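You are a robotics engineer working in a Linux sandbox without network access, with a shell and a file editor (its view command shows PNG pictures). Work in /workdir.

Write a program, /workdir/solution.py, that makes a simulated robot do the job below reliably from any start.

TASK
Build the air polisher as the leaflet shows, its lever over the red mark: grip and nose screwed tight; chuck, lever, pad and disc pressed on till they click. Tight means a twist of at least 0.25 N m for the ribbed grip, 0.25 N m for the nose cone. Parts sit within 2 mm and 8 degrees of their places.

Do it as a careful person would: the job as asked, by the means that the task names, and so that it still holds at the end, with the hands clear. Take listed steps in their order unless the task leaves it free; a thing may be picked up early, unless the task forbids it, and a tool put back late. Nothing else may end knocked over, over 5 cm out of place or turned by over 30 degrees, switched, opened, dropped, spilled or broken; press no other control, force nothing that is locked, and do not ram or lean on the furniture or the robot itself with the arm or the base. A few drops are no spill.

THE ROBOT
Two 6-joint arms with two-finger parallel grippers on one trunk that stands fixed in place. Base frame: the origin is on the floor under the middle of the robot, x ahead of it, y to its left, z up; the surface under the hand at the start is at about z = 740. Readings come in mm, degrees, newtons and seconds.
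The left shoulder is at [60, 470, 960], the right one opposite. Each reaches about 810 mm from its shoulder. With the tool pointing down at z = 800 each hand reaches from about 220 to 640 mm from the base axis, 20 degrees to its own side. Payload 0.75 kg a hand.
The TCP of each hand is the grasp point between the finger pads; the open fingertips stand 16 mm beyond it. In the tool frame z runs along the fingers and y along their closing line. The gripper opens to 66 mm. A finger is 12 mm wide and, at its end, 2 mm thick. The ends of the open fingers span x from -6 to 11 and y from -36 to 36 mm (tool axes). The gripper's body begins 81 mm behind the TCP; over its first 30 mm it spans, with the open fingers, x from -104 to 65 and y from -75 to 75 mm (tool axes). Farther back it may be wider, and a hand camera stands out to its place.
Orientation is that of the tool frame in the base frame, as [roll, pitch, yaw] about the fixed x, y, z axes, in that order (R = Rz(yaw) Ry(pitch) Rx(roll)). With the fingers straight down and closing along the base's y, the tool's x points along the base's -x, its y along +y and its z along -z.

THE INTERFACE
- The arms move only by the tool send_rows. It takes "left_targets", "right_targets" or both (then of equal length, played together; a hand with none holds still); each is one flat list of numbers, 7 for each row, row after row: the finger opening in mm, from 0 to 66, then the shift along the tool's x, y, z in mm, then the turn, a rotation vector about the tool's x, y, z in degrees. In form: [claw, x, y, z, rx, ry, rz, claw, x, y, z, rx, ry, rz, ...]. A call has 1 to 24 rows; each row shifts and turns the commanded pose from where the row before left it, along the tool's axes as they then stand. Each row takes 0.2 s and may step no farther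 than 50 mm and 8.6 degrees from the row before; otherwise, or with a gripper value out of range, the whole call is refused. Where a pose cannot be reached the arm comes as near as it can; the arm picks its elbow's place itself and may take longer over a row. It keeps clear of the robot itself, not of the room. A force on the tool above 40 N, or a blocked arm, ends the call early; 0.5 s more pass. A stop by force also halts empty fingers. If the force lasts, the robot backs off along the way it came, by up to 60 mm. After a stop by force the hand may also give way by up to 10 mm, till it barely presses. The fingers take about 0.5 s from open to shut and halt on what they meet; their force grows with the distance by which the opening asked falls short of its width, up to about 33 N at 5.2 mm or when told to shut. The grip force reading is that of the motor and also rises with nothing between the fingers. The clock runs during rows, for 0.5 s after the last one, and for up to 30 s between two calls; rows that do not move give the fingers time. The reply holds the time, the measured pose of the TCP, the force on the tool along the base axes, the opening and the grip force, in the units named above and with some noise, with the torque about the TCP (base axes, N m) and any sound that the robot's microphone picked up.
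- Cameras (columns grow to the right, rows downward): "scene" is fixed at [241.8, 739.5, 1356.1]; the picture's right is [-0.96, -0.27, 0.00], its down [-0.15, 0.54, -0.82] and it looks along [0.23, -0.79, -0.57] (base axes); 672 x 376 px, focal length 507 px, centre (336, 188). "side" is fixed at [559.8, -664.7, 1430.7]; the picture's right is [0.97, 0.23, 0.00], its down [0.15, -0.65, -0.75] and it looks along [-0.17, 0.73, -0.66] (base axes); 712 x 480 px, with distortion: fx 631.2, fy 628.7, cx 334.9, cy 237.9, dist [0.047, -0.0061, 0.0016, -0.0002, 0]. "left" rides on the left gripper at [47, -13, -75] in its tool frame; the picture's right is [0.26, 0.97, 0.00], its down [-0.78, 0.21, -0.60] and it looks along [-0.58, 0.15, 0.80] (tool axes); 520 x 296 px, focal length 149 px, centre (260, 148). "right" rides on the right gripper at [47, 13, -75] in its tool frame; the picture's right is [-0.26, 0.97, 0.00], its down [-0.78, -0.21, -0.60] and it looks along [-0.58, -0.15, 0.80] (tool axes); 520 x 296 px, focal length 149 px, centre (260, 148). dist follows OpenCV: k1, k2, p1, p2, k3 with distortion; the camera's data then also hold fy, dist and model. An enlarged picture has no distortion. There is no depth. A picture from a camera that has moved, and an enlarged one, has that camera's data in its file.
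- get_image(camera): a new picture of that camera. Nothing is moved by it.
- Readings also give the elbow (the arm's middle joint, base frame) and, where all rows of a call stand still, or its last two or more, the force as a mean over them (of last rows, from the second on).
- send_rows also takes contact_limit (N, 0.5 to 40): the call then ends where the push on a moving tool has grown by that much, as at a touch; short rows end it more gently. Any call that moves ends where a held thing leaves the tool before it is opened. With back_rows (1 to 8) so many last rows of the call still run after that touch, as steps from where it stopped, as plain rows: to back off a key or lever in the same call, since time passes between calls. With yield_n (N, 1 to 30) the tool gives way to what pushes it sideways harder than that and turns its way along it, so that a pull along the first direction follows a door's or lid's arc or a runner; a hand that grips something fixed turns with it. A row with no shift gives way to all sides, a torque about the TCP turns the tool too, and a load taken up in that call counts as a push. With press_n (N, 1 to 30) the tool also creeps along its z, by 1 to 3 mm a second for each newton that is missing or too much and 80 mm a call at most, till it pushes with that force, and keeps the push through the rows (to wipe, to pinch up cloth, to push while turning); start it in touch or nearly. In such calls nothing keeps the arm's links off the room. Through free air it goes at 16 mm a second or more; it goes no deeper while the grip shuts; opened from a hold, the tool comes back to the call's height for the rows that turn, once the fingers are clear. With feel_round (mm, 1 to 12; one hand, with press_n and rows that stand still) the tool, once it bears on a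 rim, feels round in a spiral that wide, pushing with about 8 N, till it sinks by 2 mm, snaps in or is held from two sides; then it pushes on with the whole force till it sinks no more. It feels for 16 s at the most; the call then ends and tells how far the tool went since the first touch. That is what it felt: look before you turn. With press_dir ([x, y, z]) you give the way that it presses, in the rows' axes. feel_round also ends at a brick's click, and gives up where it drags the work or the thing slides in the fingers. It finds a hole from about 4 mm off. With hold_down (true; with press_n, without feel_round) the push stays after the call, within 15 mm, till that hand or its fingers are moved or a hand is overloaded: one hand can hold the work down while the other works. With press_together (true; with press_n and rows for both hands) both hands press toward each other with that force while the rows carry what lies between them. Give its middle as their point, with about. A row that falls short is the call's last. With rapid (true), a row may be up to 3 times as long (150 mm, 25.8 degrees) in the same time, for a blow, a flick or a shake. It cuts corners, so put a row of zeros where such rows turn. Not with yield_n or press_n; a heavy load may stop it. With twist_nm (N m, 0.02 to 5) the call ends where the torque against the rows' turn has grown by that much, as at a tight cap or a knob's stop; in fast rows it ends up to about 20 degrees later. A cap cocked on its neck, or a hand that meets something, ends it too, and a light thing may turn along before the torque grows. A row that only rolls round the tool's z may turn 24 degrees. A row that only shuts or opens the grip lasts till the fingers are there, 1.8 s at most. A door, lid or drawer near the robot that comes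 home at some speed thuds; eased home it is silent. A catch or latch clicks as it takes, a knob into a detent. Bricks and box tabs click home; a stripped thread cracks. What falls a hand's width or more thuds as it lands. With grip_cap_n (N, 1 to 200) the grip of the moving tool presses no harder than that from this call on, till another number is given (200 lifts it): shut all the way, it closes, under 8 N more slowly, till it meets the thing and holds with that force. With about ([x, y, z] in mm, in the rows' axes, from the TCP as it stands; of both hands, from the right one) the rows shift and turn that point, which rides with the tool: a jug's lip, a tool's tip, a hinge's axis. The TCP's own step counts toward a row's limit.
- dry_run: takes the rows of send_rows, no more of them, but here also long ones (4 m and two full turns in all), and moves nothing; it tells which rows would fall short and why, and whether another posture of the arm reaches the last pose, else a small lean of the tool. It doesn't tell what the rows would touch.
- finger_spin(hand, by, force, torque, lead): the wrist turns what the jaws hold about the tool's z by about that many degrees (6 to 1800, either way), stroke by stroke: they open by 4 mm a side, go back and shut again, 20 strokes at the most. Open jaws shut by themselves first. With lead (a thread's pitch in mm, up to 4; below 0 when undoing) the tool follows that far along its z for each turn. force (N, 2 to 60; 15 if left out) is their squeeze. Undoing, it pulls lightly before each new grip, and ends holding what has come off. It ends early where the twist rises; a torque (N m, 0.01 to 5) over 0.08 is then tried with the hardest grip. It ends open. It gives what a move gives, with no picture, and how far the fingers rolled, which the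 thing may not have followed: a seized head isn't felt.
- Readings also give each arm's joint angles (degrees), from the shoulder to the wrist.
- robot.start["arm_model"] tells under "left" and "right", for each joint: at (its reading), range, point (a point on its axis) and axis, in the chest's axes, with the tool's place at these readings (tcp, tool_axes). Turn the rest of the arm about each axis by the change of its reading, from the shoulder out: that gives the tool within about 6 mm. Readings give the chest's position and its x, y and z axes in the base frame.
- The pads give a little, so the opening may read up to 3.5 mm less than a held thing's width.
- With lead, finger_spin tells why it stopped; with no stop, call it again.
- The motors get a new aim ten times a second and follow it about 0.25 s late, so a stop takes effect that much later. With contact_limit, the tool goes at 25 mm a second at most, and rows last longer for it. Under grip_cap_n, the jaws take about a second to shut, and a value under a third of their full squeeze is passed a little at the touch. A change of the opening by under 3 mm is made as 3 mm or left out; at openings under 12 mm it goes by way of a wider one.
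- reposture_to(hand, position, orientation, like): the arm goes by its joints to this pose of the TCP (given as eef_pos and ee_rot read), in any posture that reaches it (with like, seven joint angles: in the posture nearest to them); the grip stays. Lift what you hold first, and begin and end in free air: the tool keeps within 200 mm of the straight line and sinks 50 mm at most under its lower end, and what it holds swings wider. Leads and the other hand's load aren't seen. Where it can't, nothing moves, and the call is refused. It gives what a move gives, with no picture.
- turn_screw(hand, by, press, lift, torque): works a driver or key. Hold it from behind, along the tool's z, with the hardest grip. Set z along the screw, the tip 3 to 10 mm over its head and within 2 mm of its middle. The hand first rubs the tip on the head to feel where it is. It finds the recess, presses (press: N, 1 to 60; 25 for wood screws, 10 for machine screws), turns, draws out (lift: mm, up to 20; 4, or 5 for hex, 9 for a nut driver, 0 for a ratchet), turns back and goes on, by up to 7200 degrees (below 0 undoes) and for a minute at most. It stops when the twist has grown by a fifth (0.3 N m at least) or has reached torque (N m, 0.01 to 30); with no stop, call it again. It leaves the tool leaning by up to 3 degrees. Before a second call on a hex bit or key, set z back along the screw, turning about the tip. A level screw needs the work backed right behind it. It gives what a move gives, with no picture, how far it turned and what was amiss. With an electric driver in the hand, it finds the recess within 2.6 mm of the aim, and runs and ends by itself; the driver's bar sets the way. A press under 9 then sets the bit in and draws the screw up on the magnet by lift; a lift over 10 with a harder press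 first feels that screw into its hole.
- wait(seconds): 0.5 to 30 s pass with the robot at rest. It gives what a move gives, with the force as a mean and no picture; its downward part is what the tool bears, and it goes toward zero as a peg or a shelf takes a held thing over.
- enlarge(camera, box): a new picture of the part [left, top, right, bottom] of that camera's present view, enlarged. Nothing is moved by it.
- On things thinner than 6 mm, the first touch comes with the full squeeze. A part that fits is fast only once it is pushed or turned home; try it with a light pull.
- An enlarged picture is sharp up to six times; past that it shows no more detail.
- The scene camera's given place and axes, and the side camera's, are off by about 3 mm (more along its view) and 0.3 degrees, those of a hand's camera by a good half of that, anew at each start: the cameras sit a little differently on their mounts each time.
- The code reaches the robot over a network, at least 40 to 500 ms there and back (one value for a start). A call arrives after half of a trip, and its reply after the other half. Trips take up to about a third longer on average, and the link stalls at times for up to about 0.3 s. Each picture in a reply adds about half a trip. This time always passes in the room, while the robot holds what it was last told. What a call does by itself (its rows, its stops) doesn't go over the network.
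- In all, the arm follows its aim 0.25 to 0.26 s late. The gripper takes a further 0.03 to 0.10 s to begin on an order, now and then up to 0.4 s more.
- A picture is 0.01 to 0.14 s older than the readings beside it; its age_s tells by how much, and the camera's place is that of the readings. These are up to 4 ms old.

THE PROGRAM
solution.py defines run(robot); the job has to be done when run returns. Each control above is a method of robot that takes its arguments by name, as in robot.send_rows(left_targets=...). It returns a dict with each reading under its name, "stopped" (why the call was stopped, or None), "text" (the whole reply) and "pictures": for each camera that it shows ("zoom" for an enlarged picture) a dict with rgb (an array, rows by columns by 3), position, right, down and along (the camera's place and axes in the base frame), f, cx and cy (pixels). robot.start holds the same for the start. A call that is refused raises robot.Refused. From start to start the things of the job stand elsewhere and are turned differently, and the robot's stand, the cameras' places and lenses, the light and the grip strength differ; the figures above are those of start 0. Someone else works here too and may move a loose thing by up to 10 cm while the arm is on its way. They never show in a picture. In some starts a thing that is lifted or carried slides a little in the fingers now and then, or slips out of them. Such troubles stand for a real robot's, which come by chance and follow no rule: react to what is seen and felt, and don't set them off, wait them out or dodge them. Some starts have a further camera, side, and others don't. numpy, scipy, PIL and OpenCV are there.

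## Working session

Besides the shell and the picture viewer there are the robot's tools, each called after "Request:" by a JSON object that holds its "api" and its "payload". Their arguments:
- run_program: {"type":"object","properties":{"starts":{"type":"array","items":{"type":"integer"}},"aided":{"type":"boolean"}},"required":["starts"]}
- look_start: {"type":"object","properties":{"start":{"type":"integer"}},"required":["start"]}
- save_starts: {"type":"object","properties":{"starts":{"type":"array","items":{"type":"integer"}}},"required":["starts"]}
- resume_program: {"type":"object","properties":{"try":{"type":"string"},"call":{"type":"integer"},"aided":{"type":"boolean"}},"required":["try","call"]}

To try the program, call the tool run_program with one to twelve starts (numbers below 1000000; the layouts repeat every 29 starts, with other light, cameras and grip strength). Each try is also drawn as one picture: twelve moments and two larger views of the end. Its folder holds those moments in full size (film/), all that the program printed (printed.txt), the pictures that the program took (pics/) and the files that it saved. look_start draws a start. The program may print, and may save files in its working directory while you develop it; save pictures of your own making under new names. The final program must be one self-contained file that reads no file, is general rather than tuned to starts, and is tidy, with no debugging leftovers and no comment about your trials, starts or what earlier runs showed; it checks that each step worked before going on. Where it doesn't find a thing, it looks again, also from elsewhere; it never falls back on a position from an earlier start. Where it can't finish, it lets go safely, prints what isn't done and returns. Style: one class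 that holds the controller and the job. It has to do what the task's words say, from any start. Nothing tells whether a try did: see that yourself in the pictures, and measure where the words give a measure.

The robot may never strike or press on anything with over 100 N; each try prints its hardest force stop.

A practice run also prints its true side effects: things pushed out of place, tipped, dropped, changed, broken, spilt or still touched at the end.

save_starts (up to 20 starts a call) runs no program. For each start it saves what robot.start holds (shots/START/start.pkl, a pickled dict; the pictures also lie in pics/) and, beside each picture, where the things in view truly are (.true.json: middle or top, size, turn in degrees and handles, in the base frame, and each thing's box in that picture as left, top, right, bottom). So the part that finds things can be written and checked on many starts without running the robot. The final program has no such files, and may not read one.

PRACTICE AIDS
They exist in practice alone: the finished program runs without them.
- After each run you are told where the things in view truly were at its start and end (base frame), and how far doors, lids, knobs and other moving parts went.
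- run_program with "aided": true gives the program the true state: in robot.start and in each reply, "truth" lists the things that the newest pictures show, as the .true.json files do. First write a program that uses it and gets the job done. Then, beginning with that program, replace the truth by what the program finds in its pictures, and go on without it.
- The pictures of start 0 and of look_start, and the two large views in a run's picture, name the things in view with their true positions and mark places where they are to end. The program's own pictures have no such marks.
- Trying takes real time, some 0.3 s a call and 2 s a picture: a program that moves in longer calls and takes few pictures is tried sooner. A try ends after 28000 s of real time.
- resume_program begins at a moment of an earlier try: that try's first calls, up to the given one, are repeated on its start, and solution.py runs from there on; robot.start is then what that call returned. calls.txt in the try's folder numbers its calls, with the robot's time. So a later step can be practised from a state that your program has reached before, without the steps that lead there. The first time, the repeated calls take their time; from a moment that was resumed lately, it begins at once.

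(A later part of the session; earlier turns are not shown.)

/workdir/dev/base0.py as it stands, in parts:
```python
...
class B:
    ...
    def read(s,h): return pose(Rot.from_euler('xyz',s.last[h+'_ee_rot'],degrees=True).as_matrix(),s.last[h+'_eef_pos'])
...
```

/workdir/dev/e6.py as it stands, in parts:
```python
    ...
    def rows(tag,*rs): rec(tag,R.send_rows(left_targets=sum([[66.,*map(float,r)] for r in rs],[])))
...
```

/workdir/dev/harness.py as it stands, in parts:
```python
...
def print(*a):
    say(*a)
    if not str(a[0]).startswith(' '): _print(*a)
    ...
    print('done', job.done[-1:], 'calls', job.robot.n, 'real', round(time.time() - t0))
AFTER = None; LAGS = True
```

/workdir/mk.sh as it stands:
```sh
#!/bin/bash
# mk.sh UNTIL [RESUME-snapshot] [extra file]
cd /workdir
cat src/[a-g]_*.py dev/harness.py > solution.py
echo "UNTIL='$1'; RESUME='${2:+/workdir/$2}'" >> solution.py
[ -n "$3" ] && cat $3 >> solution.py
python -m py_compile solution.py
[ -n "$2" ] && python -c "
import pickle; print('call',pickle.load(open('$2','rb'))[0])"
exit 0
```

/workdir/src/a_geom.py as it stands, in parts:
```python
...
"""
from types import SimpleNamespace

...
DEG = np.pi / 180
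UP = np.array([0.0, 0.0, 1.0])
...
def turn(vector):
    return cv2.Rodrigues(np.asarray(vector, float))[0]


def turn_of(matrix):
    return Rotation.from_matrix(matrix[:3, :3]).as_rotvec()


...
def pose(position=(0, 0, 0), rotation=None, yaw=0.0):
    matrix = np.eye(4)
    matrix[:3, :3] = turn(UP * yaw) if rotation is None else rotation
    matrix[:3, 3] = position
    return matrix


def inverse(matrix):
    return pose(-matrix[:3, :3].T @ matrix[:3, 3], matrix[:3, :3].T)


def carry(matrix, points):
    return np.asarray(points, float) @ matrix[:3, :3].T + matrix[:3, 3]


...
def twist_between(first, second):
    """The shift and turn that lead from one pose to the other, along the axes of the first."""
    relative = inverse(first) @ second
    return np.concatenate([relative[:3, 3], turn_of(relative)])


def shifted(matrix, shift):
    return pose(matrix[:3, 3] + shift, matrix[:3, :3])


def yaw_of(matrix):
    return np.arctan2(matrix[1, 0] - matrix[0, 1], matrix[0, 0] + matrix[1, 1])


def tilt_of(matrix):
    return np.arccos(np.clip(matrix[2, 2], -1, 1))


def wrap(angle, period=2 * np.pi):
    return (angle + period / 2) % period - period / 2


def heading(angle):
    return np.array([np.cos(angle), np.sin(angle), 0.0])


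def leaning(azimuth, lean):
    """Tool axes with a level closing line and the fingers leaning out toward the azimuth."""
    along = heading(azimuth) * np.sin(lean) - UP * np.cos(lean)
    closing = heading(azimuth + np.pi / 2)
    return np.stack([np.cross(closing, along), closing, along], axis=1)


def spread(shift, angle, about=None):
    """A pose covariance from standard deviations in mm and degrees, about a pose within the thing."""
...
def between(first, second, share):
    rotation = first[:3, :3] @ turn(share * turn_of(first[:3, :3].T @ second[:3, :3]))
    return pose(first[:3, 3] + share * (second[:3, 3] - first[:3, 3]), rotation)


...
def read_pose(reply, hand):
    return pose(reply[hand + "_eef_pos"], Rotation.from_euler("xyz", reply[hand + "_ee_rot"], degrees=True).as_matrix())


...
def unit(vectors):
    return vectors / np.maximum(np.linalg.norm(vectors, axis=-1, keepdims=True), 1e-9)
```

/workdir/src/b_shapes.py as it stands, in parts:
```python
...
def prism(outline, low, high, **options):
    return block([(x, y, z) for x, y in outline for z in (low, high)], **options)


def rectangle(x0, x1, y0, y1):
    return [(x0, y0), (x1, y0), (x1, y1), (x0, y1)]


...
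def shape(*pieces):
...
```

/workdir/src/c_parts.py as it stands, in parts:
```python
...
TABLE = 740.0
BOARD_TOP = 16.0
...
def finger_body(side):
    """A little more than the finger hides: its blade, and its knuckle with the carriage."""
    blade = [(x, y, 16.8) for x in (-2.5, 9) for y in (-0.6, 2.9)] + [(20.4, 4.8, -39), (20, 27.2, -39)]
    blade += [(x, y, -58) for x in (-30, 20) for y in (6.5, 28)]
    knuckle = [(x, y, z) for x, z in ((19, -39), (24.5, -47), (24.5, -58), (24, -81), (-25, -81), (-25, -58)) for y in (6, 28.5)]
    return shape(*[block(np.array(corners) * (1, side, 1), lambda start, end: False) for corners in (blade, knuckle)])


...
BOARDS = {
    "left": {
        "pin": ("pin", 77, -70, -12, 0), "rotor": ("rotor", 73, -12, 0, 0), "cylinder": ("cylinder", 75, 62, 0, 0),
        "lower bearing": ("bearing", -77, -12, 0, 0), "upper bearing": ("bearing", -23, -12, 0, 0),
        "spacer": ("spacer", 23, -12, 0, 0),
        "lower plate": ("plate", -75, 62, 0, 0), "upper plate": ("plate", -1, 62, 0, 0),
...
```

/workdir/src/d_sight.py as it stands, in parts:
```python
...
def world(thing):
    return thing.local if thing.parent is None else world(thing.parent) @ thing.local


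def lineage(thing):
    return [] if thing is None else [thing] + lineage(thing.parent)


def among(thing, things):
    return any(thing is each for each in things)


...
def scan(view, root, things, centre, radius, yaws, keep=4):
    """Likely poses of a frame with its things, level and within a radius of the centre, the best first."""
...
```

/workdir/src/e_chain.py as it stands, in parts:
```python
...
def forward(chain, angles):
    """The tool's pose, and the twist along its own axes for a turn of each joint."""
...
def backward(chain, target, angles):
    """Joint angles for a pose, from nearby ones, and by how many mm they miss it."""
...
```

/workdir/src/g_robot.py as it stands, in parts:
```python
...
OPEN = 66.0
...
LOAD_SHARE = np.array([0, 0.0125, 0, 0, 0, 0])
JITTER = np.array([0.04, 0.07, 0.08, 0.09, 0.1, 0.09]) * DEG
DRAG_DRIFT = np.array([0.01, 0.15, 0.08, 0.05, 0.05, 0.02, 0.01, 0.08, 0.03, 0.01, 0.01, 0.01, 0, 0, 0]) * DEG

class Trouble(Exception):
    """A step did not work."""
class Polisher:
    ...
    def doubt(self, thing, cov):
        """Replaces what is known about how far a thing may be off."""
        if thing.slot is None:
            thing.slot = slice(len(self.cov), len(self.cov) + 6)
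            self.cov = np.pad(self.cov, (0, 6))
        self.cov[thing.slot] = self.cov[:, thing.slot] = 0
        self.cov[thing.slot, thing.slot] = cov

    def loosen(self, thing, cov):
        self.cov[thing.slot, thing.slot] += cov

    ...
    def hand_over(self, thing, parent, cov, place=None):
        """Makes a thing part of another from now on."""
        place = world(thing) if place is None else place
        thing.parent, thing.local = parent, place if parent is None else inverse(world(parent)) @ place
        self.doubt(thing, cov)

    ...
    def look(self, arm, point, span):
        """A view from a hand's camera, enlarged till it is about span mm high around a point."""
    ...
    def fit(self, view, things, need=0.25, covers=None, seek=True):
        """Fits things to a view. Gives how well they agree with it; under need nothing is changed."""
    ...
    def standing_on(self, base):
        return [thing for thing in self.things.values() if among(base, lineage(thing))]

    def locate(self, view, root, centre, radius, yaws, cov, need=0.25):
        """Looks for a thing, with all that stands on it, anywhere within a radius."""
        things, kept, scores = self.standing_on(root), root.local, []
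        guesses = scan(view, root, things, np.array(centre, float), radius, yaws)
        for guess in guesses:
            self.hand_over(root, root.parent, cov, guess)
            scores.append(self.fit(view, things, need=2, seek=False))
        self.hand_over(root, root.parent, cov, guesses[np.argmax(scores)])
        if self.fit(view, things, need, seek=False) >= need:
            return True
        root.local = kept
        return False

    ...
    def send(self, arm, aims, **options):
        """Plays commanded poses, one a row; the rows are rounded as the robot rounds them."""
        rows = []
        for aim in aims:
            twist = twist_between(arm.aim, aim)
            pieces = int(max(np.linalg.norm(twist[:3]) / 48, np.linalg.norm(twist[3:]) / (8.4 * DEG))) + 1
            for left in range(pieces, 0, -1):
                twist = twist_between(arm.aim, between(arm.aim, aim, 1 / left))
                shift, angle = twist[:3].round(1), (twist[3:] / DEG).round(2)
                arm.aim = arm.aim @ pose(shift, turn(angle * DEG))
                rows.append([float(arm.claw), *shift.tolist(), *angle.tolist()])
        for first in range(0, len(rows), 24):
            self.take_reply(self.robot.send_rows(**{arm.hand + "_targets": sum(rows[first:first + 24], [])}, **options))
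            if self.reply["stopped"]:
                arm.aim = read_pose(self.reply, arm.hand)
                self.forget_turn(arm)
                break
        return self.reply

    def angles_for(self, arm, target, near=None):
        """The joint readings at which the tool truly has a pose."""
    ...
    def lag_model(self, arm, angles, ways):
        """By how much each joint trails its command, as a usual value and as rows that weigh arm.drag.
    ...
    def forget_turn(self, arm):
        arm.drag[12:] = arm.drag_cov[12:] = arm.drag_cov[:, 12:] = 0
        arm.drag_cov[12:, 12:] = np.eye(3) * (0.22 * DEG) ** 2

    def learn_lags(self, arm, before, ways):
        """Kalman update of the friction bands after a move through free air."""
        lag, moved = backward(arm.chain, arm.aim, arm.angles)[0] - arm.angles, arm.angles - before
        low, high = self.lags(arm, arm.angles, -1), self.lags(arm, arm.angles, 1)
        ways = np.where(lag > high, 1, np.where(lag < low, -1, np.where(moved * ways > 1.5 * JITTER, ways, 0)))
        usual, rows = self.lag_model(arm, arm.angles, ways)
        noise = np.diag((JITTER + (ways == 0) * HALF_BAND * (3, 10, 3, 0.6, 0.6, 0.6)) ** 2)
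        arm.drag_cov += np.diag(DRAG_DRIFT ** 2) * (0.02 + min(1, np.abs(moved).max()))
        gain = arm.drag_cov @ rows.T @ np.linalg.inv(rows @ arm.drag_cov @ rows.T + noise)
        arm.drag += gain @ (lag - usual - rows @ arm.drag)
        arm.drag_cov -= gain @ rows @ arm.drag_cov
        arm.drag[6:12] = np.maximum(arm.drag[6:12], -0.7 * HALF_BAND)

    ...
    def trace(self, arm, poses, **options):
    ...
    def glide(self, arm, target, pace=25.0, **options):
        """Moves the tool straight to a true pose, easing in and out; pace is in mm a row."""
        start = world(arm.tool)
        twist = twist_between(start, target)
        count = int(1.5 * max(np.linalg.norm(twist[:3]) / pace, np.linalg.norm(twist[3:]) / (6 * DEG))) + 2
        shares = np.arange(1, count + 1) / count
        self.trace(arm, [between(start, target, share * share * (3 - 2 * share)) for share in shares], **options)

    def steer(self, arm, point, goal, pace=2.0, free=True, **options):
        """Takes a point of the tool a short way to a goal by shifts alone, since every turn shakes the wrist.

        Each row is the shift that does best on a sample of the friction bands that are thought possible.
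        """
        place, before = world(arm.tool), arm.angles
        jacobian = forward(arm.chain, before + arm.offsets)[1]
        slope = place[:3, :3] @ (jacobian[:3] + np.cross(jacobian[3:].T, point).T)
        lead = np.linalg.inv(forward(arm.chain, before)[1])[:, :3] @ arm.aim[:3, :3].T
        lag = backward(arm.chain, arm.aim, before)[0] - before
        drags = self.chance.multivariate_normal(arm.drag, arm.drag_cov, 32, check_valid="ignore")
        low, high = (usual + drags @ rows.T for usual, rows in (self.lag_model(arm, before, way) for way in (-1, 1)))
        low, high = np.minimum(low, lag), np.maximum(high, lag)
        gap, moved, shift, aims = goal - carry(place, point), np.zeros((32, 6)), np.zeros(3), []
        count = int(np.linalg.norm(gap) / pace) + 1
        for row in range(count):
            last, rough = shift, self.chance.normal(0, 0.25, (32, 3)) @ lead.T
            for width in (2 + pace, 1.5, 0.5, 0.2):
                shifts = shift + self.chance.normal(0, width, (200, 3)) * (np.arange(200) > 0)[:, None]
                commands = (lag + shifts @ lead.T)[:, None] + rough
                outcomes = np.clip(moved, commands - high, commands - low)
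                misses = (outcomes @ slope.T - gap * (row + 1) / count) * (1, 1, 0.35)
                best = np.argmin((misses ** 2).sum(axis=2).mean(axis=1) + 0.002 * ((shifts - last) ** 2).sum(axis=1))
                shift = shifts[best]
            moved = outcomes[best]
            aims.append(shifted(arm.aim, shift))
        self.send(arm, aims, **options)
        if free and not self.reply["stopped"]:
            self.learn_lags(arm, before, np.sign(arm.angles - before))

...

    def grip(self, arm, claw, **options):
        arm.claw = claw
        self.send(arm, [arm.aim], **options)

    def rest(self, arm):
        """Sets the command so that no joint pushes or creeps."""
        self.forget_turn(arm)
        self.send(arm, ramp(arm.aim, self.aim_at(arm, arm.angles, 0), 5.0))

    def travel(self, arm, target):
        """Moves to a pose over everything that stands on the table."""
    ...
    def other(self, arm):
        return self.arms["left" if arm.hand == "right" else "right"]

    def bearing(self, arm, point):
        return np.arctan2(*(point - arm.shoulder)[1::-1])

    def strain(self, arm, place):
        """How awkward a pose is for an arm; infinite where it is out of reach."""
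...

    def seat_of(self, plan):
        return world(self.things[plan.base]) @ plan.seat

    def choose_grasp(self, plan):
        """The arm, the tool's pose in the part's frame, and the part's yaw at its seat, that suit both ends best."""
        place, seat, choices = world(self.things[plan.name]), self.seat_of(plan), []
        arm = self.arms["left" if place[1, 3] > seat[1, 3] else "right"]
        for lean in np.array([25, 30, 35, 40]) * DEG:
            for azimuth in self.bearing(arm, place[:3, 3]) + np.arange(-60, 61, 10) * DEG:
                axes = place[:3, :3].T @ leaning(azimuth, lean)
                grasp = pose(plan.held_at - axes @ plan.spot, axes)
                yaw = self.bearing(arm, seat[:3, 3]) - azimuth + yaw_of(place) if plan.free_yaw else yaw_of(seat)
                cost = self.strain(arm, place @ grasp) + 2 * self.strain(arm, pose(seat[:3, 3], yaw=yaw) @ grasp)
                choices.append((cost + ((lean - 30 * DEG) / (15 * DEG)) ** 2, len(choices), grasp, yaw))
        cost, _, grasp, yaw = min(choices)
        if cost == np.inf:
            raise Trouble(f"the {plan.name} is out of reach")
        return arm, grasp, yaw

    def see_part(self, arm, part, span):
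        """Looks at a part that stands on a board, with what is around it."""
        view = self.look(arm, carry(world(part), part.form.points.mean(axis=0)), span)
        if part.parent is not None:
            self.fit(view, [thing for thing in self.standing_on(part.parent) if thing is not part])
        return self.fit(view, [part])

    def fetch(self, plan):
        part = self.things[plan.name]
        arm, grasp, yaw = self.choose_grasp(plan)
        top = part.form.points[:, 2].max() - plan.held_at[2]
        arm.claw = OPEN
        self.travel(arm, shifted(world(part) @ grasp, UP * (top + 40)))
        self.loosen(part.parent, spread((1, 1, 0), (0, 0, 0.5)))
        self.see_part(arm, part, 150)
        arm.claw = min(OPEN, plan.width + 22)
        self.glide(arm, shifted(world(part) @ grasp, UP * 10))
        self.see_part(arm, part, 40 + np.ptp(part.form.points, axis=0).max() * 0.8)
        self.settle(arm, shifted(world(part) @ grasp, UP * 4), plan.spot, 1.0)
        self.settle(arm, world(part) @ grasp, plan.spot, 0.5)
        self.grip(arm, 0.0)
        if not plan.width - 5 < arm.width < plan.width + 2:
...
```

```bash
cd /workdir; mkdir -p dev/old; cp -r src dev/old/src_019; cat > src/f_plan.py <<'E'
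# ---------------------------------------------------------------- the steps of the leaflet

TIP = np.array([3.5, 0, 12.5])
PAD = np.array([2.5, 0, 7.0])
AXIS, PIN_HOLE = (0, 0, 0), (20, 0, 0)
PIN_TOP, SHAFT_TOP = ("pin", (0, 0, 70)), ("rotor", (0, 0, 91))


def step(name, width, spot, held_at, base, seat, mates, **options):
    """One part's way into the polisher.

    The jaws take it by width, with their spot at its point held_at. It ends at seat on the part base.
    On the way each mate, (its point, another part, that part's point), has to meet. Options: keyed, if its
    turn matters; flat, if the jaws have to close along its y; aside, from where it comes down beside the
    assembly; let_go, how high over its seat it is released; within, how well it has to be centred.
    """
    usual = dict(keyed=False, flat=False, aside=None, let_go=0.0, within=1.6)
    return SimpleNamespace(name=name, width=width, spot=spot, held_at=np.array(held_at, float), base=base,
                           seat=seat if np.ndim(seat) == 2 else pose(seat), mates=mates, **{**usual, **options})


def vane_step(index):
    slot = pose(yaw=index * np.pi / 2)
    return step(f"vane {index + 1}", 3, TIP, (-3.4, 0, 36), "rotor", slot @ pose((-10.7, 0, 0)),
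                [(AXIS, "rotor", carry(slot, (-11.5, 0, 40)))], keyed=True, flat=True, aside=(-10, 0, 0), let_go=14, within=2.5)


STEPS = {each.name: each for each in [
    step("tail", 47.8, TIP, (0, 0, 23), "fixture", (0, 0, 32), [((0, 0, -22), "fixture", (0, 0, 28))], keyed=True),
    step("lower bearing", 22, TIP, (0, 0, 10), "tail", (0, 0, 27), [(AXIS, "tail", (0, 0, 31))]),
    step("ring", 56.4, TIP, (0, 0, 6.6), "tail", (0, 0, 15), [(AXIS, "tail", (0, 0, 31))]),
    step("pin", 5, PAD, (0, 0, 48), "tail", (20, 0, 17), [(AXIS, "tail", (20, 0, 31))]),
    step("lower plate", 47.8, TIP, (0, 0, 6.6), "tail", (0, 0, 31),
         [(PIN_HOLE, *PIN_TOP), (AXIS, "lower bearing", (0, 0, 12))], keyed=True),
    step("rotor", 8, PAD, (0, 0, 66), "tail", (0, 0, 39), [((0, 0, -11), "lower bearing", (0, 0, 12))], flat=True),
    step("cylinder", 47.8, PAD, (0, 0, 30), "tail", (0, 0, 39), [(PIN_HOLE, *PIN_TOP)], keyed=True, within=1.0),
    *map(vane_step, range(4)),
    step("upper plate", 47.8, TIP, (0, 0, 6.6), "tail", (0, 0, 79), [(PIN_HOLE, *PIN_TOP)], keyed=True, within=0.9),
    step("upper bearing", 22, TIP, (0, 0, 10), "tail", (0, 0, 79), [(AXIS, *SHAFT_TOP), (AXIS, "upper plate", (0, 0, 8))], let_go=4),
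    step("spacer", 16, TIP, (0, 0, 11), "tail", (0, 0, 91), [(AXIS, *SHAFT_TOP)], let_go=2),
]}
STEPS["rotor"].flat = False


E
python - <<'E'
import re
p='/workdir/src/g_robot.py'
s=open(p).read()
s=s.replace('''JITTER = np.array([0.04, 0.07, 0.08, 0.09, 0.1, 0.09]) * DEG
''','''JITTER = np.array([0.05, 0.14, 0.22, 0.1, 0.2, 0.1]) * DEG
CREEP = np.array([0.06, 0.3, 0.25, 0.15, 0.2, 0.15]) * DEG
''').replace("moved * ways > 1.5 * JITTER","moved * ways > CREEP")
s=s.replace('''            if self.reply["stopped"]:
                arm.aim = read_pose(self.reply, arm.hand)
                self.forget_turn(arm)
                break
''','''            if self.reply["stopped"]:
                arm.aim = read_pose(self.reply, arm.hand)
                self.forget_turn(arm)
                if "twist_nm" not in options:
                    raise Trouble(f"the {arm.hand} arm stopped: {self.reply['stopped']}")
                break
''')
a=s.index('    def steer(self'); b=s.index('    def grip(self')
s=s[:a]+'''    def slope(self, arm, point):
        """How a point of the tool moves for a turn of each joint."""
        jacobian = forward(arm.chain, arm.angles + arm.offsets)[1]
        return world(arm.tool)[:3, :3] @ (jacobian[:3] + np.cross(jacobian[3:].T, point).T)

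    def slant(self, arm, point):
        """The line along which the shoulder, whose friction is least sure, lifts a point by 1 mm."""
        line = self.slope(arm, point)[:, 1]
        return line / line[2]

    def steer(self, arm, point, goal, pace=2.0, free=True, **options):
        """Takes a point of the tool a short way to a goal by shifts alone, since every turn shakes the wrist.

        Each row is the shift that does best on a sample of the friction bands that are thought possible.
        """
        before, slope = arm.angles, self.slope(arm, point)
        weights = np.eye(3) + np.outer(UP, UP * 0.35 - self.slant(arm, point))
        lead = np.linalg.inv(forward(arm.chain, before)[1])[:, :3] @ arm.aim[:3, :3].T
        lag = backward(arm.chain, arm.aim, before)[0] - before
        drags = self.chance.multivariate_normal(arm.drag, arm.drag_cov, 32, check_valid="ignore")
        low, high = (usual + drags @ rows.T for usual, rows in (self.lag_model(arm, before, way) for way in (-1, 1)))
        low, high = np.minimum(low, lag), np.maximum(high, lag)
        gap, moved, shift, aims = goal - carry(world(arm.tool), point), np.zeros((32, 6)), np.zeros(3), []
        count = int(np.linalg.norm(gap) / pace) + 1
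        for row in range(count):
            last, rough = shift, self.chance.normal(0, 0.25, (32, 3)) @ lead.T
            for width in (2 + pace, 1.5, 0.5, 0.2):
                shifts = shift + self.chance.normal(0, width, (200, 3)) * (np.arange(200) > 0)[:, None]
                commands = (lag + shifts @ lead.T)[:, None] + rough
                outcomes = np.clip(moved, commands - high, commands - low)
                misses = (outcomes @ slope.T - gap * (row + 1) / count) @ weights
                best = np.argmin((misses ** 2).sum(axis=2).mean(axis=1) + 0.002 * ((shifts - last) ** 2).sum(axis=1))
                shift = shifts[best]
            moved = outcomes[best]
            aims.append(shifted(arm.aim, shift))
        self.send(arm, aims, **options)
        if free:
            self.learn_lags(arm, before, np.sign(arm.angles - before))

    def settle(self, arm, point, goal, tolerance, depth=1.0, tries=8, free=True):
        """Steers till a point of the tool is near its goal, sideways and in depth."""
        for attempt in range(tries + 1):
            gap = goal - carry(world(arm.tool), point)
            side = np.linalg.norm(gap - gap[2] * self.slant(arm, point))
            good = side < tolerance * (1 + attempt / 8) and abs(gap[2]) < depth * (1 + attempt / 16)
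            if good or attempt == tries:
                return good
            self.steer(arm, point, goal, free=free)

    def lower(self, arm, point, goal, near=0.7):
        """Steers a point of the tool down to a goal in short stages. Gives up where something bears it."""
        owed = 0.0
        while owed < 6:
            height = carry(world(arm.tool), point)[2] - goal[2]
            if height < near:
                return True
            wanted = min(height + 0.5, 9 - owed)
            self.steer(arm, point, goal + UP * (height - wanted), free=False)
            made = height - carry(world(arm.tool), point)[2] + goal[2]
            owed = max(0.0, owed * (0.4 if made > 1.5 else 1) + wanted - made)
        return False

'''+s[b:]
a=s.index('    def seat_of(self')
s=s[:a]+'''    def seat_of(self, plan):
        return world(self.things[plan.base]) @ plan.seat

    def clearance(self, place, opening, points):
        """How far the open hand keeps from points while it comes down to a pose."""
        local = carry(inverse(place), (points - UP * np.arange(0, 100, 8)[:, None, None]).reshape(-1, 3))
        local[:, 1] = abs(local[:, 1])
        bodies = [(local - (0, opening / 2, 0), planes) for planes in finger_hulls] + [(local, planes) for planes in HAND.hulls]
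        return min((spots @ planes[:, :3].T + planes[:, 3]).max(axis=1).min() for spots, planes in bodies)

    def choose_grasp(self, plan):
        """The arm, the tool's pose in the part's frame, and the part's yaw at its seat, that suit both ends best."""
        part = self.things[plan.name]
        place, seat, choices = world(part), self.seat_of(plan), []
        apart = [thing for thing in self.things.values() if thing is not part and thing.kind != "board"
                 and 20 < np.linalg.norm(world(thing)[:2, 3] - place[:2, 3]) < 220]
        points = np.concatenate([[place[:3, 3] - 100 * UP]] + [carry(world(thing), thing.form.points[::8]) for thing in apart])
        for arm in self.arms.values():
            around = [yaw_of(place)] if plan.flat else self.bearing(arm, place[:3, 3]) + np.arange(-60, 61, 10) * DEG
            for lean, azimuth in product(np.array([20, 25, 30, 35, 40, 45]) * DEG, around):
                axes = place[:3, :3].T @ leaning(azimuth, lean)
                grasp = pose(plan.held_at - axes @ plan.spot, axes)
                yaw = yaw_of(seat) if plan.keyed else self.bearing(arm, seat[:3, 3]) - azimuth + yaw_of(place)
                cost = self.strain(arm, place @ grasp) + 2 * self.strain(arm, pose(seat[:3, 3], yaw=yaw) @ grasp)
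                if cost < np.inf:
                    cost += ((lean - 30 * DEG) / (15 * DEG)) ** 2 + 3 * (plan.name not in BOARDS[arm.hand])
                    cost += np.exp(min(20, 2 - self.clearance(place @ grasp, min(OPEN, plan.width + 20), points) / 2))
                    choices.append((cost, len(choices), arm, grasp, yaw))
        if not choices:
            raise Trouble(f"the {plan.name} is out of reach")
        return min(choices)[2:]

    def see_part(self, arm, part, span):
        """Looks at a part that stands by itself, with what is around it."""
        view = self.look(arm, carry(world(part), part.form.points.mean(axis=0)), span)
        if part.parent is not None:
            self.fit(view, [thing for thing in self.standing_on(lineage(part)[-1]) if thing is not part])
        return self.fit(view, [part]) >= 0.25

    def find_again(self, arm, part):
        """Looks for a part that is not where it was: first for its board, then for the part alone."""
        level, centre = spread((15, 15, 0.3), (0.03, 0.03, 10)), world(part)[:3, 3]
        around = np.arange(0, 360, 10) * DEG
        for back in (0, 70):
            azimuth = self.bearing(arm, centre)
            self.travel(arm, pose((*(centre - (40 + back) * heading(azimuth))[:2], TABLE + 140), leaning(azimuth, 20 * DEG)))
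            view = self.look(arm, centre, 300)
            board = self.things[next(hand for hand in BOARDS if part.name in BOARDS[hand]) + " board"]
            self.loosen(board, spread((3, 3, 0), (0, 0, 2)))
            if self.fit(view, self.standing_on(board)) < 0.25:
                self.locate(view, board, board.local[:3, 3], 120, around, level)
            if self.fit(view, [part]) >= 0.3:
                return
            foot = -part.form.points[:, 2].min()
            for height in (TABLE + BOARD_TOP + foot, TABLE + foot):
                if self.locate(view, part, (*centre[:2], height), 120, around, level, 0.3):
                    return
        raise Trouble(f"the {part.name} is not to be seen")

    def reach_for(self, plan):
        """Brings an open hand over a part, and follows the part if it has been moved."""
        part = self.things[plan.name]
        for _ in range(4):
            arm, grasp, yaw = self.choose_grasp(plan)
            known, arm.claw = world(part), OPEN
            self.make_room(self.other(arm), known[:3, 3])
            self.travel(arm, shifted(known @ grasp, UP * (part.form.points[:, 2].max() - plan.held_at[2] + 40)))
            self.loosen(lineage(part)[-1], spread((1, 1, 0), (0, 0, 0.5)) * (not among(self.things["fixture"], lineage(part))))
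            self.loosen(part, spread((1.5, 1.5, 0), (0.3, 0.3, 2)))
            if not self.see_part(arm, part, 150):
                self.find_again(arm, part)
            elif np.linalg.norm(twist_between(known, world(part))[:3]) < 15:
                return arm, grasp, yaw
        raise Trouble(f"the {plan.name} is not where it was seen")

    def close_on(self, arm, plan, grasp, **options):
        """Takes a part in the jaws."""
        part = self.things[plan.name]
        arm.claw = min(OPEN, plan.width + 20)
        self.glide(arm, shifted(world(part) @ grasp, UP * 9))
        if not self.see_part(arm, part, 40 + np.ptp(part.form.points, axis=0).max() * 0.8):
            raise Trouble(f"the {plan.name} is not where it was seen")
        self.settle(arm, plan.spot, carry(world(part), plan.held_at) + UP * 3, 1.0, 2.0)
        self.settle(arm, plan.spot, carry(world(part), plan.held_at), 0.5, 0.9)
        self.grip(arm, 0.0, **options)
        if not max(0.7, plan.width - 5) < arm.width < plan.width + 2:
            raise Trouble(f"the {plan.name} is not in the jaws")
        local = inverse(world(arm.tool)) @ world(part)
        local[1, 3] -= carry(local, plan.held_at)[1]
        if plan.flat:
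            local[:3, :3] = turn(np.cross(local[:3, 1], (0, 1, 0))) @ local[:3, :3]
        part.parent, part.local, arm.held = arm.tool, local, part
        self.doubt(part, spread((1, 0.3, 1), (1, 2.5, 1), inverse(local) @ pose(plan.spot)))

    def fetch(self, plan):
        arm, grasp, yaw = self.reach_for(plan)
        mounted = among(self.things["fixture"], lineage(self.things[plan.name]))
        self.close_on(arm, plan, grasp)
        if not mounted:
            self.steer(arm, plan.spot, carry(world(arm.tool), plan.spot) + UP * 18, free=False)
        return arm, yaw

    # ------------------------------------------------------------ putting a part in

    def watch(self, arm, point, back=135, beside=None):
        """Sets a free hand where its camera sees a point of the assembly, off the azimuth of the other hand."""
        azimuth = self.bearing(arm, point)
        if beside is not None:
            azimuth -= arm.side * np.clip(85 * DEG - arm.side * (beside - azimuth), 0, 35 * DEG)
        arm.claw = OPEN
        target = pose(point - back * heading(azimuth) + UP * 75, leaning(azimuth, 28 * DEG))
        target[2, 3] = max(target[2, 3], TABLE + 135)
        if np.linalg.norm(twist_between(world(arm.tool), target)[:3]) > 12:
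            self.travel(arm, target)

    def make_room(self, arm, point):
        """Takes a free hand away from a place where the other is to work."""
        away = world(arm.tool)[:2, 3] - point[:2]
        if np.linalg.norm(away) < 120:
            self.watch(arm, point + 0, 150)

    def observe(self, arm, point, span=60):
        """Looks with both hands at the assembly and at the part that one of them holds."""
        stack, views = self.standing_on(self.things["fixture"]), [self.look(eye, point, span) for eye in (arm, self.other(arm))]
        for view in views:
            self.fit(view, stack)
        if arm.held is not None:
            slide = spread((0.2, 0.05, 0.2), (0.15, 0.5, 0.15), inverse(arm.held.local) @ pose(PAD))
            for factor in (1, 200):
                self.loosen(arm.held, slide * factor)
                if max([self.fit(view, [arm.held]) for view in views]) >= 0.25:
                    break
            else:
                raise Trouble(f"the {arm.held.name} is not to be seen in the jaws")
        return views

    def unsettle(self):
        """Allows for the play of the parts after they have been touched."""
        for thing in self.standing_on(self.things["fixture"]):
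            if thing.parent is not None:
                self.loosen(thing, spread((0.1, 0.1, 0.05), (0.8, 0.8, 0) if thing.kind == "pin" else (0.15, 0.15, 0.4)))

    def point_of(self, mate):
        return carry(world(self.things[mate[1]]), mate[2])

    def height_over(self, arm, mate):
        return carry(world(arm.held), mate[0]) - self.point_of(mate)

    def is_in(self, arm, mate):
        gap = self.height_over(arm, mate)
        return gap[2] < -1.6 and np.hypot(*gap[:2]) < 2.5 - 0.05 * gap[2]

    def approach(self, arm, plan, yaw):
        """Brings the held part upright over its first mate, from over the assembly or from beside it."""
        mate, part = plan.mates[0], arm.held
        top = max(carry(world(thing), thing.form.points)[:, 2].max() for thing in self.standing_on(self.things["fixture"]))
        clear = top - self.point_of(mate)[2] if plan.aside is None else 0.0
        aside = self.seat_of(plan)[:3, :3] @ (plan.aside or AXIS)

        def over(shift):
            upright = pose(yaw=yaw_of(self.seat_of(plan)) if plan.keyed else yaw)
            return shifted(upright, self.point_of(mate) + shift - carry(upright, mate[0])) @ inverse(part.local)

        self.watch(self.other(arm), self.point_of(mate) + UP * clear / 3, beside=np.arctan2(*over(0)[1::-1, 2]))
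        self.travel(arm, over(UP * (clear + 22) + aside))
        self.unsettle()
        self.loosen(part, spread((1.5, 0.2, 1.5), (0.5, 3, 0.5), inverse(part.local) @ pose(PAD)))
        self.observe(arm, self.point_of(mate) + UP * (clear / 2 + 15), 125 + clear / 2)
        for _ in range(3):
            self.glide(arm, over(UP * (clear + 7)), pace=6)
            self.observe(arm, self.point_of(mate) + UP * (clear + 6), 70)
            if np.linalg.norm(twist_between(world(arm.tool), over(0))[3:]) < 1.3 * DEG:
                break

    def enter(self, arm, mate):
        """Aligns the held part over a mate and dips it in; where it lands on the rim, lifts it and tries again."""
        own = lambda: carry(arm.held.local, mate[0])
        if self.height_over(arm, mate)[2] > 12:
            self.lower(arm, own(), self.point_of(mate) + UP * 5, near=2.5)
            self.observe(arm, self.point_of(mate) + UP * 4, 60)
        for attempt in range(12):
            slant = self.slant(arm, own())
            hole = self.point_of(mate) + heading(2.4 * attempt) * 0.25 * np.sqrt(attempt)
            self.settle(arm, own(), hole + 2.6 * slant, 0.35, 1.2)
            owed = 0.0
            while owed < 4 and not self.is_in(arm, mate):
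                self.steer(arm, own(), hole - 3.2 * slant, pace=1.3, free=False)
                owed += 1 if self.height_over(arm, mate)[2] > 0.9 else 2
                print("   dip", self.height_over(arm, mate), self.reply[arm.hand + "_wrist_force"])
            if self.is_in(arm, mate):
                self.unsettle()
                self.observe(arm, self.point_of(mate), 60)
                print("   seen", self.height_over(arm, mate))
                if self.is_in(arm, mate):
                    return
            print("   missed")
            self.settle(arm, own(), hole + 5 * slant, 3, 2.0, free=False)
            self.unsettle()
            self.observe(arm, self.point_of(mate) + UP * 3, 55)
        raise Trouble(f"the {arm.held.name} does not go onto the {mate[1]}")

    def release(self, arm, plan):
        """Opens the jaws, draws back, and looks where the part has come to rest."""
        part, seat = arm.held, self.seat_of(plan)
        self.rest(arm)
        left = world(part)
        self.grip(arm, min(OPEN, plan.width + 14))
        arm.held = None
        fallen = pose((*left[:2, 3], seat[2, 3]), yaw=yaw_of(left))
        cov = spread((0.6, 0.6, 1.0), (0.8, 0.8, 1.5))
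        self.hand_over(part, self.things[plan.base], cov, fallen)
        back = -unit(world(arm.tool)[:3, 2] * (1, 1, 0))
        self.glide(arm, shifted(world(arm.tool), UP * 28 + 22 * back), pace=8)
        self.grip(arm, OPEN)
        self.unsettle()
        views = [self.look(eye, carry(fallen, (0, 0, part.form.points[:, 2].max() - 10)), 80) for eye in (arm, self.other(arm))]
        for view in views:
            self.fit(view, [thing for thing in self.standing_on(self.things["fixture"]) if thing is not part])
        guesses = [between(fallen, left, share) for share in np.linspace(0, 1, int(max(0, left[2, 3] - seat[2, 3]) / 3) + 1)]
        self.pick_guess(views, part, guesses, cov)
        return max([self.fit(view, [part]) for view in views])

    def is_seated(self, plan):
        off = inverse(self.seat_of(plan)) @ world(self.things[plan.name])
        print("  placed", plan.name, off[:3, 3], turn_of(off) / DEG)
        return (np.hypot(*off[:2, 3]) < plan.within and abs(off[2, 3]) < 1.6 and tilt_of(off) < 5 * DEG
                and (not plan.keyed or abs(yaw_of(off)) < 6 * DEG))

    def insert(self, arm, plan, yaw):
        if not self.is_in(arm, plan.mates[0]):
            self.approach(arm, plan, yaw)
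        for mate in plan.mates:
            if not self.is_in(arm, mate):
                self.enter(arm, mate)
        origin = arm.held.local[:3, 3]
        self.lower(arm, origin, self.seat_of(plan)[:3, 3] + UP * plan.let_go)
        print("   down", (inverse(self.seat_of(plan)) @ world(arm.held))[:3, 3], self.reply[arm.hand + "_wrist_force"])

    def mount(self, name):
        plan = STEPS[name]
        for _ in range(1):
            arm, yaw = self.fetch(plan)
            self.insert(arm, plan, yaw)
            self.release(arm, plan)
            if self.is_seated(plan):
                return
        raise Trouble(f"the {name} does not sit in its place")

    # ------------------------------------------------------------ turning

    def swing(self, arm, centre, angle, sink=0.0, pace=4 * DEG, **options):
        """Turns the tool about an upright axis."""
        start, count = shifted(world(arm.tool), -centre), int(abs(angle) / pace) + 1
        shares = np.arange(1, count + 1) / count
        self.trace(arm, [pose(centre - UP * sink * share, yaw=angle * share) @ start for share in shares], **options)

    def turn_rotor(self, yaw, period):
        """Turns the rotor by its shaft, with a light grip, to a yaw or one that is a period off."""
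        rotor, tail, arm = self.things["rotor"], self.things["tail"], self.arms["right"]
        plan = step("rotor", 8, PAD, (0, 0, 76), "tail", (0, 0, 39), [])
        for _ in range(6):
            angle, top = wrap(yaw - yaw_of(world(rotor)), period), carry(world(rotor), plan.held_at)
            print("   rotor off by", angle / DEG)
            if abs(angle) < 5 * DEG:
                return
            angle /= np.ceil(abs(angle) / (50 * DEG))
            axes = leaning(self.bearing(arm, top) - angle / 2, 32 * DEG)
            grasp = pose(top - axes @ plan.spot, axes)
            self.watch(self.other(arm), carry(world(rotor), (0, 0, 50)), 150)
            arm.claw = 28
            if np.linalg.norm(carry(world(arm.tool), plan.spot) - top) > 10:
                self.travel(arm, shifted(grasp, UP * 30))
            self.close_on(arm, plan, inverse(world(rotor)) @ grasp, grip_cap_n=10)
            self.swing(arm, top, angle, free=False)
            self.rest(arm)
            self.grip(arm, 28, grip_cap_n=200)
            arm.held = None
            self.hand_over(rotor, tail, spread(0.3, (0.5, 0.5, 4)), pose(self.seat_of(plan)[:3, 3], yaw=yaw_of(world(rotor))))
            self.unsettle()
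            self.observe(arm, carry(world(rotor), (0, 0, 42)), 60)
        raise Trouble("the rotor does not turn")

    def mount_vane(self, name):
        plan, arm = STEPS[name], self.arms["left"]
        self.turn_rotor(self.bearing(arm, self.seat_of(plan)[:3, 3]) - yaw_of(plan.seat), 2 * np.pi)
        self.mount(name)

    def stages(self):
        stages = [("survey", self.survey)]
        for name in STEPS:
            if name == "upper plate":
                stages.append(("rotor turn", lambda: self.turn_rotor(yaw_of(world(self.things["tail"])), np.pi / 2)))
            stages.append((name, lambda name=name: (self.mount_vane if "vane" in name else self.mount)(name)))
        return stages


'''
s=s.replace('''        things, kept, scores = self.standing_on(root), root.local, []
        guesses = scan(view, root, things, np.array(centre, float), radius, yaws)
        for guess in guesses:
            self.hand_over(root, root.parent, cov, guess)
            scores.append(self.fit(view, things, need=2, seek=False))
        self.hand_over(root, root.parent, cov, guesses[np.argmax(scores)])
        if self.fit''','''        things, kept = self.standing_on(root), root.local
        self.pick_guess([view], root, scan(view, root, things, np.array(centre, float), radius, yaws), cov)
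        if self.fit''')
s=s.replace('''    def locate(self''','''    def pick_guess(self, views, root, guesses, cov):
        """Sets a thing, with all that stands on it, to the guessed pose that the views bear out best."""
        scores = []
        for guess in guesses:
            self.hand_over(root, root.parent, cov, guess)
            scores.append(sum(self.fit(view, self.standing_on(root), need=2, seek=False) for view in views))
        self.hand_over(root, root.parent, cov, guesses[np.argmax(scores)])

    def locate(self''')
s=s.replace("finger_hulls","FINGER.hulls")
open(p,'w').write(s)
p='/workdir/src/a_geom.py'
s=open(p).read()
s=s.replace("from types import SimpleNamespace","from itertools import product\nfrom types import SimpleNamespace")
open(p,'w').write(s)
p='/workdir/src/c_parts.py'
s=open(p).read()
s=s.replace('''BOLTS = ''','''FINGER = finger_body(1)
HAND = shape(prism(rectangle(-104, 65, -75, 75), -200, -81), prism(rectangle(35, 62, -35, 35), -90, -68))
BOLTS = ''')
open(p,'w').write(s)
E
sed -i 's/^AFTER = None; LAGS = True/AFTER = None; LAGS = False/' dev/harness.py
grep -n "rotor" src/f_plan.py
```

```text
6:PIN_TOP, SHAFT_TOP = ("pin", (0, 0, 70)), ("rotor", (0, 0, 91))
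24:    return step(f"vane {index + 1}", 3, TIP, (-3.4, 0, 36), "rotor", slot @ pose((-10.7, 0, 0)),
25:                [(AXIS, "rotor", carry(slot, (-11.5, 0, 40)))], keyed=True, flat=True, aside=(-10, 0, 0), let_go=14, within=2.5)
35:    step("rotor", 8, PAD, (0, 0, 66), "tail", (0, 0, 39), [((0, 0, -11), "lower bearing", (0, 0, 12))], flat=True),
42:STEPS["rotor"].flat = False
```

```bash
cd /workdir; python - <<'E'
p='/workdir/src/f_plan.py'
s=open(p).read()
s=s.replace('''(0, 0, 12))], flat=True),
    step("cyl''','''(0, 0, 12))]),
    step("cyl''').replace('STEPS["rotor"].flat = False\n','')
open(p,'w').write(s)
p='/workdir/src/g_robot.py'
s=open(p).read()
s=s.replace("point + 0, 150","point, 150")
s=s.replace("def turn_rotor(self, yaw, period):","def turn_rotor(self, yaw, period, within):")
s=s.replace('''            if abs(angle) < 5 * DEG:
                return
''','''            if abs(angle) < within:
                return self.watch(arm, carry(world(rotor), (0, 0, 40)))
''')
s=s.replace('''        self.turn_rotor(self.bearing(arm, self.seat_of(plan)[:3, 3]) - yaw_of(plan.seat), 2 * np.pi)
''','''        rotor = self.things["rotor"]
        yaw = self.bearing(arm, world(rotor)[:3, 3]) - yaw_of(plan.seat)
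        if len(self.standing_on(rotor)) == 1:
            off = yaw - yaw_of(world(rotor))
            self.hand_over(rotor, rotor.parent, spread(0.2, (0.4, 0.4, 1)), world(rotor) @ pose(yaw=off - wrap(off, np.pi / 2)))
        self.turn_rotor(yaw, 2 * np.pi, 12 * DEG)
''')
s=s.replace('''np.pi / 2)))
            stages''','''np.pi / 2, 4 * DEG)))
            stages''')
open(p,'w').write(s)
E
./mk.sh spacer runs/019_start0/snap_survey.pkl
```

```text
call 11
```

Request:
{"api": "resume_program", "payload": {"try": "019_start0", "call": 11}}

```text
start 0: the program ran to its end; ended at 382 s after 303 calls; force stops 0; side effects: none; picture: runs/020_start0/film.png
truly, at the start (base frame, mm): tail head middle [341.0, -118.0, 771.0], turned -94.0 degrees; exhaust ring middle [328.0, -257.0, 760.0], turned -94.0 degrees; locating pin middle [533.0, 113.0, 779.0], turned -92.0 degrees; ball bearing middle [381.0, 175.0, 762.0], turned -92.0 degrees; end plate middle [385.0, 249.0, 760.0], turned -92.0 degrees; ball bearing middle [434.0, 174.0, 762.0], turned -92.0 degrees; end plate middle [459.0, 247.0, 760.0], turned -92.0 degrees; motor cylinder middle [535.0, 245.0, 776.0], turned -92.0 degrees; rotor middle [530.0, 171.0, 796.0], turned -92.0 degrees; vane middle [379.0, 117.0, 765.0], turned -92.0 degrees; vane middle [415.0, 116.0, 765.0], turned -92.0 degrees; vane middle [451.0, 115.0, 765.0], turned -92.0 degrees; vane middle [487.0, 114.0, 765.0], turned -92.0 degrees; shaft spacer middle [480.0, 172.0, 764.0], turned -92.0 degrees; ribbed grip middle [480.0, -263.0, 794.0], turned -94.0 degrees; nose cone middle [422.0, -163.0, 771.0], turned -94.0 degrees
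truly, at the end (base frame, mm): tail head middle [488.0, 0.0, 776.0], turned -91.0 degrees; exhaust ring middle [495.0, 0.0, 791.0], turned -36.0 degrees; locating pin middle [515.0, 0.0, 824.0], turned -114.0 degrees; ball bearing middle [495.0, 0.0, 805.0], turned -122.0 degrees; end plate middle [495.0, 0.0, 807.0], turned -90.0 degrees; ball bearing middle [434.0, 174.0, 762.0], turned -92.0 degrees; end plate middle [459.0, 247.0, 760.0], turned -92.0 degrees; motor cylinder middle [496.0, 0.0, 831.0], turned -91.0 degrees; rotor middle [495.0, 0.0, 851.0], turned -106.0 degrees; vane middle [379.0, 117.0, 765.0], turned -92.0 degrees; vane middle [415.0, 116.0, 765.0], turned -92.0 degrees; vane middle [451.0, 115.0, 765.0], turned -92.0 degrees; vane middle [487.0, 114.0, 765.0], turned -92.0 degrees; shaft spacer middle [480.0, 172.0, 764.0], turned -92.0 degrees; ribbed grip middle [480.0, -264.0, 794.0], turned -93.0 degrees; nose cone middle [421.0, -164.0, 771.0], turned -93.0 degrees
FAILED in cylinder Traceback (most recent call last):
  File "solution.py", line 1462, in run
    stage(); job.done.append(name)
    ~~~~~^^
  File "solution.py", line 1403, in <lambda>
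    stages.append((name, lambda name=name: (self.mount_vane if "vane" in name else self.mount)(name)))
                                           ~~~~~~~~~~~~~~~~~~~~~~~~~~~~~~~~~~~~~~~~~~~~~~~~~~~^^^^^^
  File "solution.py", line 1352, in mount
    raise Trouble(f"the {name} does not sit in its place")
<run_path>.Trouble: the cylinder does not sit in its place

done ['rotor'] calls 314 real 500
```

```bash
cd /workdir; grep -v 'fit #' runs/020_start0/log.txt | cut -c1-150; grep 'fit #' runs/020_start0/log.txt | tail -32; grep -c REJ runs/020_start0/log.txt
```

```text
== tail at call 11, time 16, real 0
    settle True 1 calls [-0.3   0.14 -0.08]
    settle True 1 calls [-0.14  0.33 -0.58]
    grip #19 0.0 47.1 32.7
    settle True 1 calls [-0.04 -0.31 -1.03]
   dip [-1.39 -0.54 -6.02] [9.3, 9.6, -3.3]
   seen [-0.48 -0.22 -5.9 ]
   down [-0.92  0.08 -0.1 ] [-7.2, -7.1, 1.8]
    grip #40 61.8 62.1 0.1
    grip #42 66.0 66.0 0.0
  placed tail [-0.06  0.19  0.36] [-0.23 -0.18 -0.55]
   offsets [ 0.44  0.44 -0.58  0.15 -0.98  2.53] [ 0.38  0.3  -0.17 -3.17  1.76 -0.39] base [-0.41 -0.03  0.5 ] [ 1.25 -0.99 -0.84]
== lower bearing at call 44, time 57, real 47
    settle True 1 calls [ 0.36 -0.59 -0.43]
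    settle True 1 calls [-0.29  0.25 -0.57]
    grip #52 0.0 19.3 33.4
    settle True 4 calls [0.35 0.27 0.28]
   dip [ 0.82 -0.86  0.81] [1.6, -2.1, 1.4]
   dip [-0.44  0.64 -2.82] [2.1, -2.6, 1.6]
   seen [-0.72 -0.19 -2.78]
   down [ 0.55 -0.17  0.81] [2.5, -2.9, 11.3]
    grip #78 36 36.6 0.1
    grip #80 66.0 66.0 0.0
  placed lower bearing [-0.17 -0.43  0.34] [ -0.24  -0.14 -26.68]
   offsets [ 0.44  0.1   0.01  0.05 -1.28  2.71] [ 0.49  0.37 -0.36 -3.13  1.91 -0.45] base [-0.06 -0.36  0.49] [ 1.31 -0.43 -1.27]
== ring at call 82, time 102, real 97
    settle True 2 calls [-0.05 -0.14 -1.01]
    settle True 5 calls [-0.3   0.45 -0.75]
    grip #95 0.0 55.2 33.3
    settle True 4 calls [ 0.34 -0.1   0.23]
   dip [-0.77 -0.74 -3.16] [4.8, 4.7, 0.7]
   seen [ 0.08 -0.65 -3.19]
   down [-0.3   0.2   0.43] [-8.2, -9.5, 4.5]
    grip #120 66.0 66.0 0.1
    grip #122 66.0 66.0 0.1
  placed ring [-0.39 -0.21  0.41] [ 0.45 -0.34 55.44]
   offsets [ 0.43  0.1   0.02  0.06 -1.28  2.71] [ 0.52  0.44 -0.37 -3.16  1.91 -0.35] base [-0.28 -0.44  0.47] [ 1.84 -0.65 -0.7 ]
== pin at call 124, time 151, real 179
    settle True 1 calls [-0.2  -0.5   0.55]
    settle True 1 calls [-0.21 -0.18  0.14]
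    grip #132 0.0 3.5 32.7
    settle True 2 calls [ 0.39  0.01 -0.02]
   dip [-0.13  1.01 -3.3 ] [3.7, -4.5, -0.1]
   seen [-0.32  0.13 -3.17]
   down [ 1.04 -0.31  0.96] [-6.4, 8.8, 5.5]
    grip #159 19 18.6 0.1
    grip #161 66.0 65.5 0.0
  placed pin [ 0.29 -0.55  1.38] [ -2.35  -2.68 -20.88]
   offsets [ 0.42  0.1   0.06  0.06 -1.31  2.71] [ 0.54  0.44 -0.37 -3.16  1.89 -0.34] base [-0.47 -0.74  0.79] [ 1.81 -0.64 -0.66]
== lower plate at call 163, time 196, real 236
    settle True 1 calls [-0.76  0.86 -0.74]
    settle True 1 calls [ 0.    0.52 -0.64]
    grip #172 0.0 46.9 33.1
    settle True 2 calls [0.25 0.27 0.87]
   dip [ 0.41 -0.07 -1.28] [8.3, -9.6, -1.2]
   dip [ 0.31  0.23 -1.89] [8.6, -10.1, -1.6]
   seen [ 0.12 -0.3  -2.13]
    settle True 4 calls [ 0.13  0.36 -0.68]
   dip [-0.26 -0.39 -1.27] [3.6, -3.7, 1.0]
   dip [-0.8   0.05 -2.68] [3.6, -3.7, 0.6]
   seen [-0.61 -0.33 -2.62]
   down [ 1.09 -0.09  0.58] [-8.8, 10.4, 1.7]
    grip #206 61.8 61.9 0.0
    grip #208 66.0 66.0 0.1
  placed lower plate [0.27 0.16 0.19] [-0.22 -0.23  1.25]
   offsets [ 0.39  0.08  0.12  0.05 -1.32  2.74] [ 0.54  0.41 -0.37 -3.15  1.92 -0.34] base [-0.54 -0.9   1.13] [ 1.79 -0.52 -0.91]
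== rotor at call 210, time 254, real 320
    settle True 3 calls [ 0.82  0.77 -0.68]
    settle True 3 calls [ 0.4  -0.45 -0.07]
    grip #223 0.0 7.1 32.7
    settle True 4 calls [-0.1   0.26  0.27]
   dip [ 0.28  0.02 -0.55] [2.9, -2.6, 0.4]
   dip [-0.4   0.58 -3.77] [3.3, -3.5, -0.3]
   seen [-0.71  0.18 -4.13]
   down [0.3  0.28 0.38] [7.1, -8.2, 4.6]
    grip #255 22 22.1 0.1
    grip #257 66.0 66.0 0.0
  placed rotor [0.05 0.56 0.45] [  0.08   0.06 -14.21]
   offsets [ 0.4   0.06  0.16 -0.01 -1.32  2.8 ] [ 0.54  0.42 -0.37 -3.15  1.91 -0.35] base [-0.65 -1.31  1.37] [ 1.7  -0.43 -0.84]
== cylinder at call 259, time 312, real 397
    settle True 2 calls [-0.44 -0.28 -0.34]
    settle False 8 calls [-0.77 -0.06 -2.42]
    grip #276 0.0 47.1 33.3
    settle True 2 calls [ 0.02  0.43 -1.08]
   dip [ 0.16 -0.31 -1.19] [4.8, -4.7, -1.5]
   dip [-0.23  0.37 -3.06] [6.0, -6.0, -0.9]
   seen [ 0.55 -0.52 -3.22]
   down [1.73 0.08 1.05] [-1.3, 2.5, 3.7]
    grip #310 61.8 62.1 0.0
    grip #312 66.0 66.0 0.1
  placed cylinder [0.77 0.67 0.28] [0.08 0.01 0.51]
FAILED in cylinder Traceback (most recent call last):
  File "solution.py", line 1462, in run
    stage(); job.done.append(name)
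    ~~~~~^^
  File "solution.py", line 1403, in <lambda>
    stages.append((name, lambda name=name: (self.mount_vane if "vane" in name else self.mount)(name)))
                                           ~~~~~~~~~~~~~~~~~~~~~~~~~~~~~~~~~~~~~~~~~~~~~~~~~~~^^^^^^
  File "solution.py", line 1352, in mount
    raise Trouble(f"the {name} does not sit in its place")
<run_path>.Trouble: the cylinder does not sit in its place

done ['rotor'] calls 314 real 500
      fit #242 ['left'] rotor n=361 0.63
      fit #242 ['right'] rotor n=252 0.53
      fit #250 ['left'] lower plate+3 n=582 0.47
      fit #250 ['right'] pin+5 n=630 0.39
      fit #250 ['left'] rotor n=381 0.60
      fit #250 ['right'] rotor n=301 0.54
      fit #259 ['left'] pin,lower plate n=27 0.44
      fit #259 ['right'] pin n=28 0.38
      fit #259 ['left'] rotor n=238 0.51
      fit #259 ['right'] rotor n=166 0.49
      fit #263 ['left'] left board,spacer,vane 4 n=163 0.38
      fit #263 ['left'] cylinder n=147 0.48
      fit #265 ['left'] left board n=61 0.34
      fit #265 ['left'] cylinder n=287 0.53
      fit #283 ['left'] pin+5 n=273 0.45
      fit #283 ['right'] pin,rotor,lower plate n=202 0.52
      fit #283 ['left'] cylinder n=243 0.56
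      fit #283 ['right'] cylinder n=109 0.71
      fit #286 ['right'] rotor n=35 0.54
      fit #286 ['left'] cylinder n=384 0.54
      fit #286 ['right'] cylinder n=164 0.72
      fit #293 ['right'] pin,rotor n=140 0.50
      fit #293 ['left'] cylinder n=343 0.54
      fit #293 ['right'] cylinder n=184 0.58
      fit #299 ['left'] rotor n=34 0.50
      fit #299 ['right'] pin,rotor,lower plate n=83 0.66
      fit #299 ['left'] cylinder n=371 0.54
      fit #299 ['right'] cylinder n=185 0.60
      fit #314 ['left'] pin+5 n=370 0.56
      fit #314 ['right'] pin+5 n=298 0.44
      fit #314 ['left'] cylinder n=284 0.50
      fit #314 ['right'] cylinder n=220 0.50
1
```

```bash
cd /workdir; python - <<'E'
p='/workdir/src/f_plan.py'
s=open(p).read()
s=s.replace(", within=1.0","").replace(", within=0.9","").replace("let_go=0.0","let_go=0.7")
open(p,'w').write(s)
E
./mk.sh spacer runs/020_start0/snap_rotor.pkl
```

```text
call 259
```

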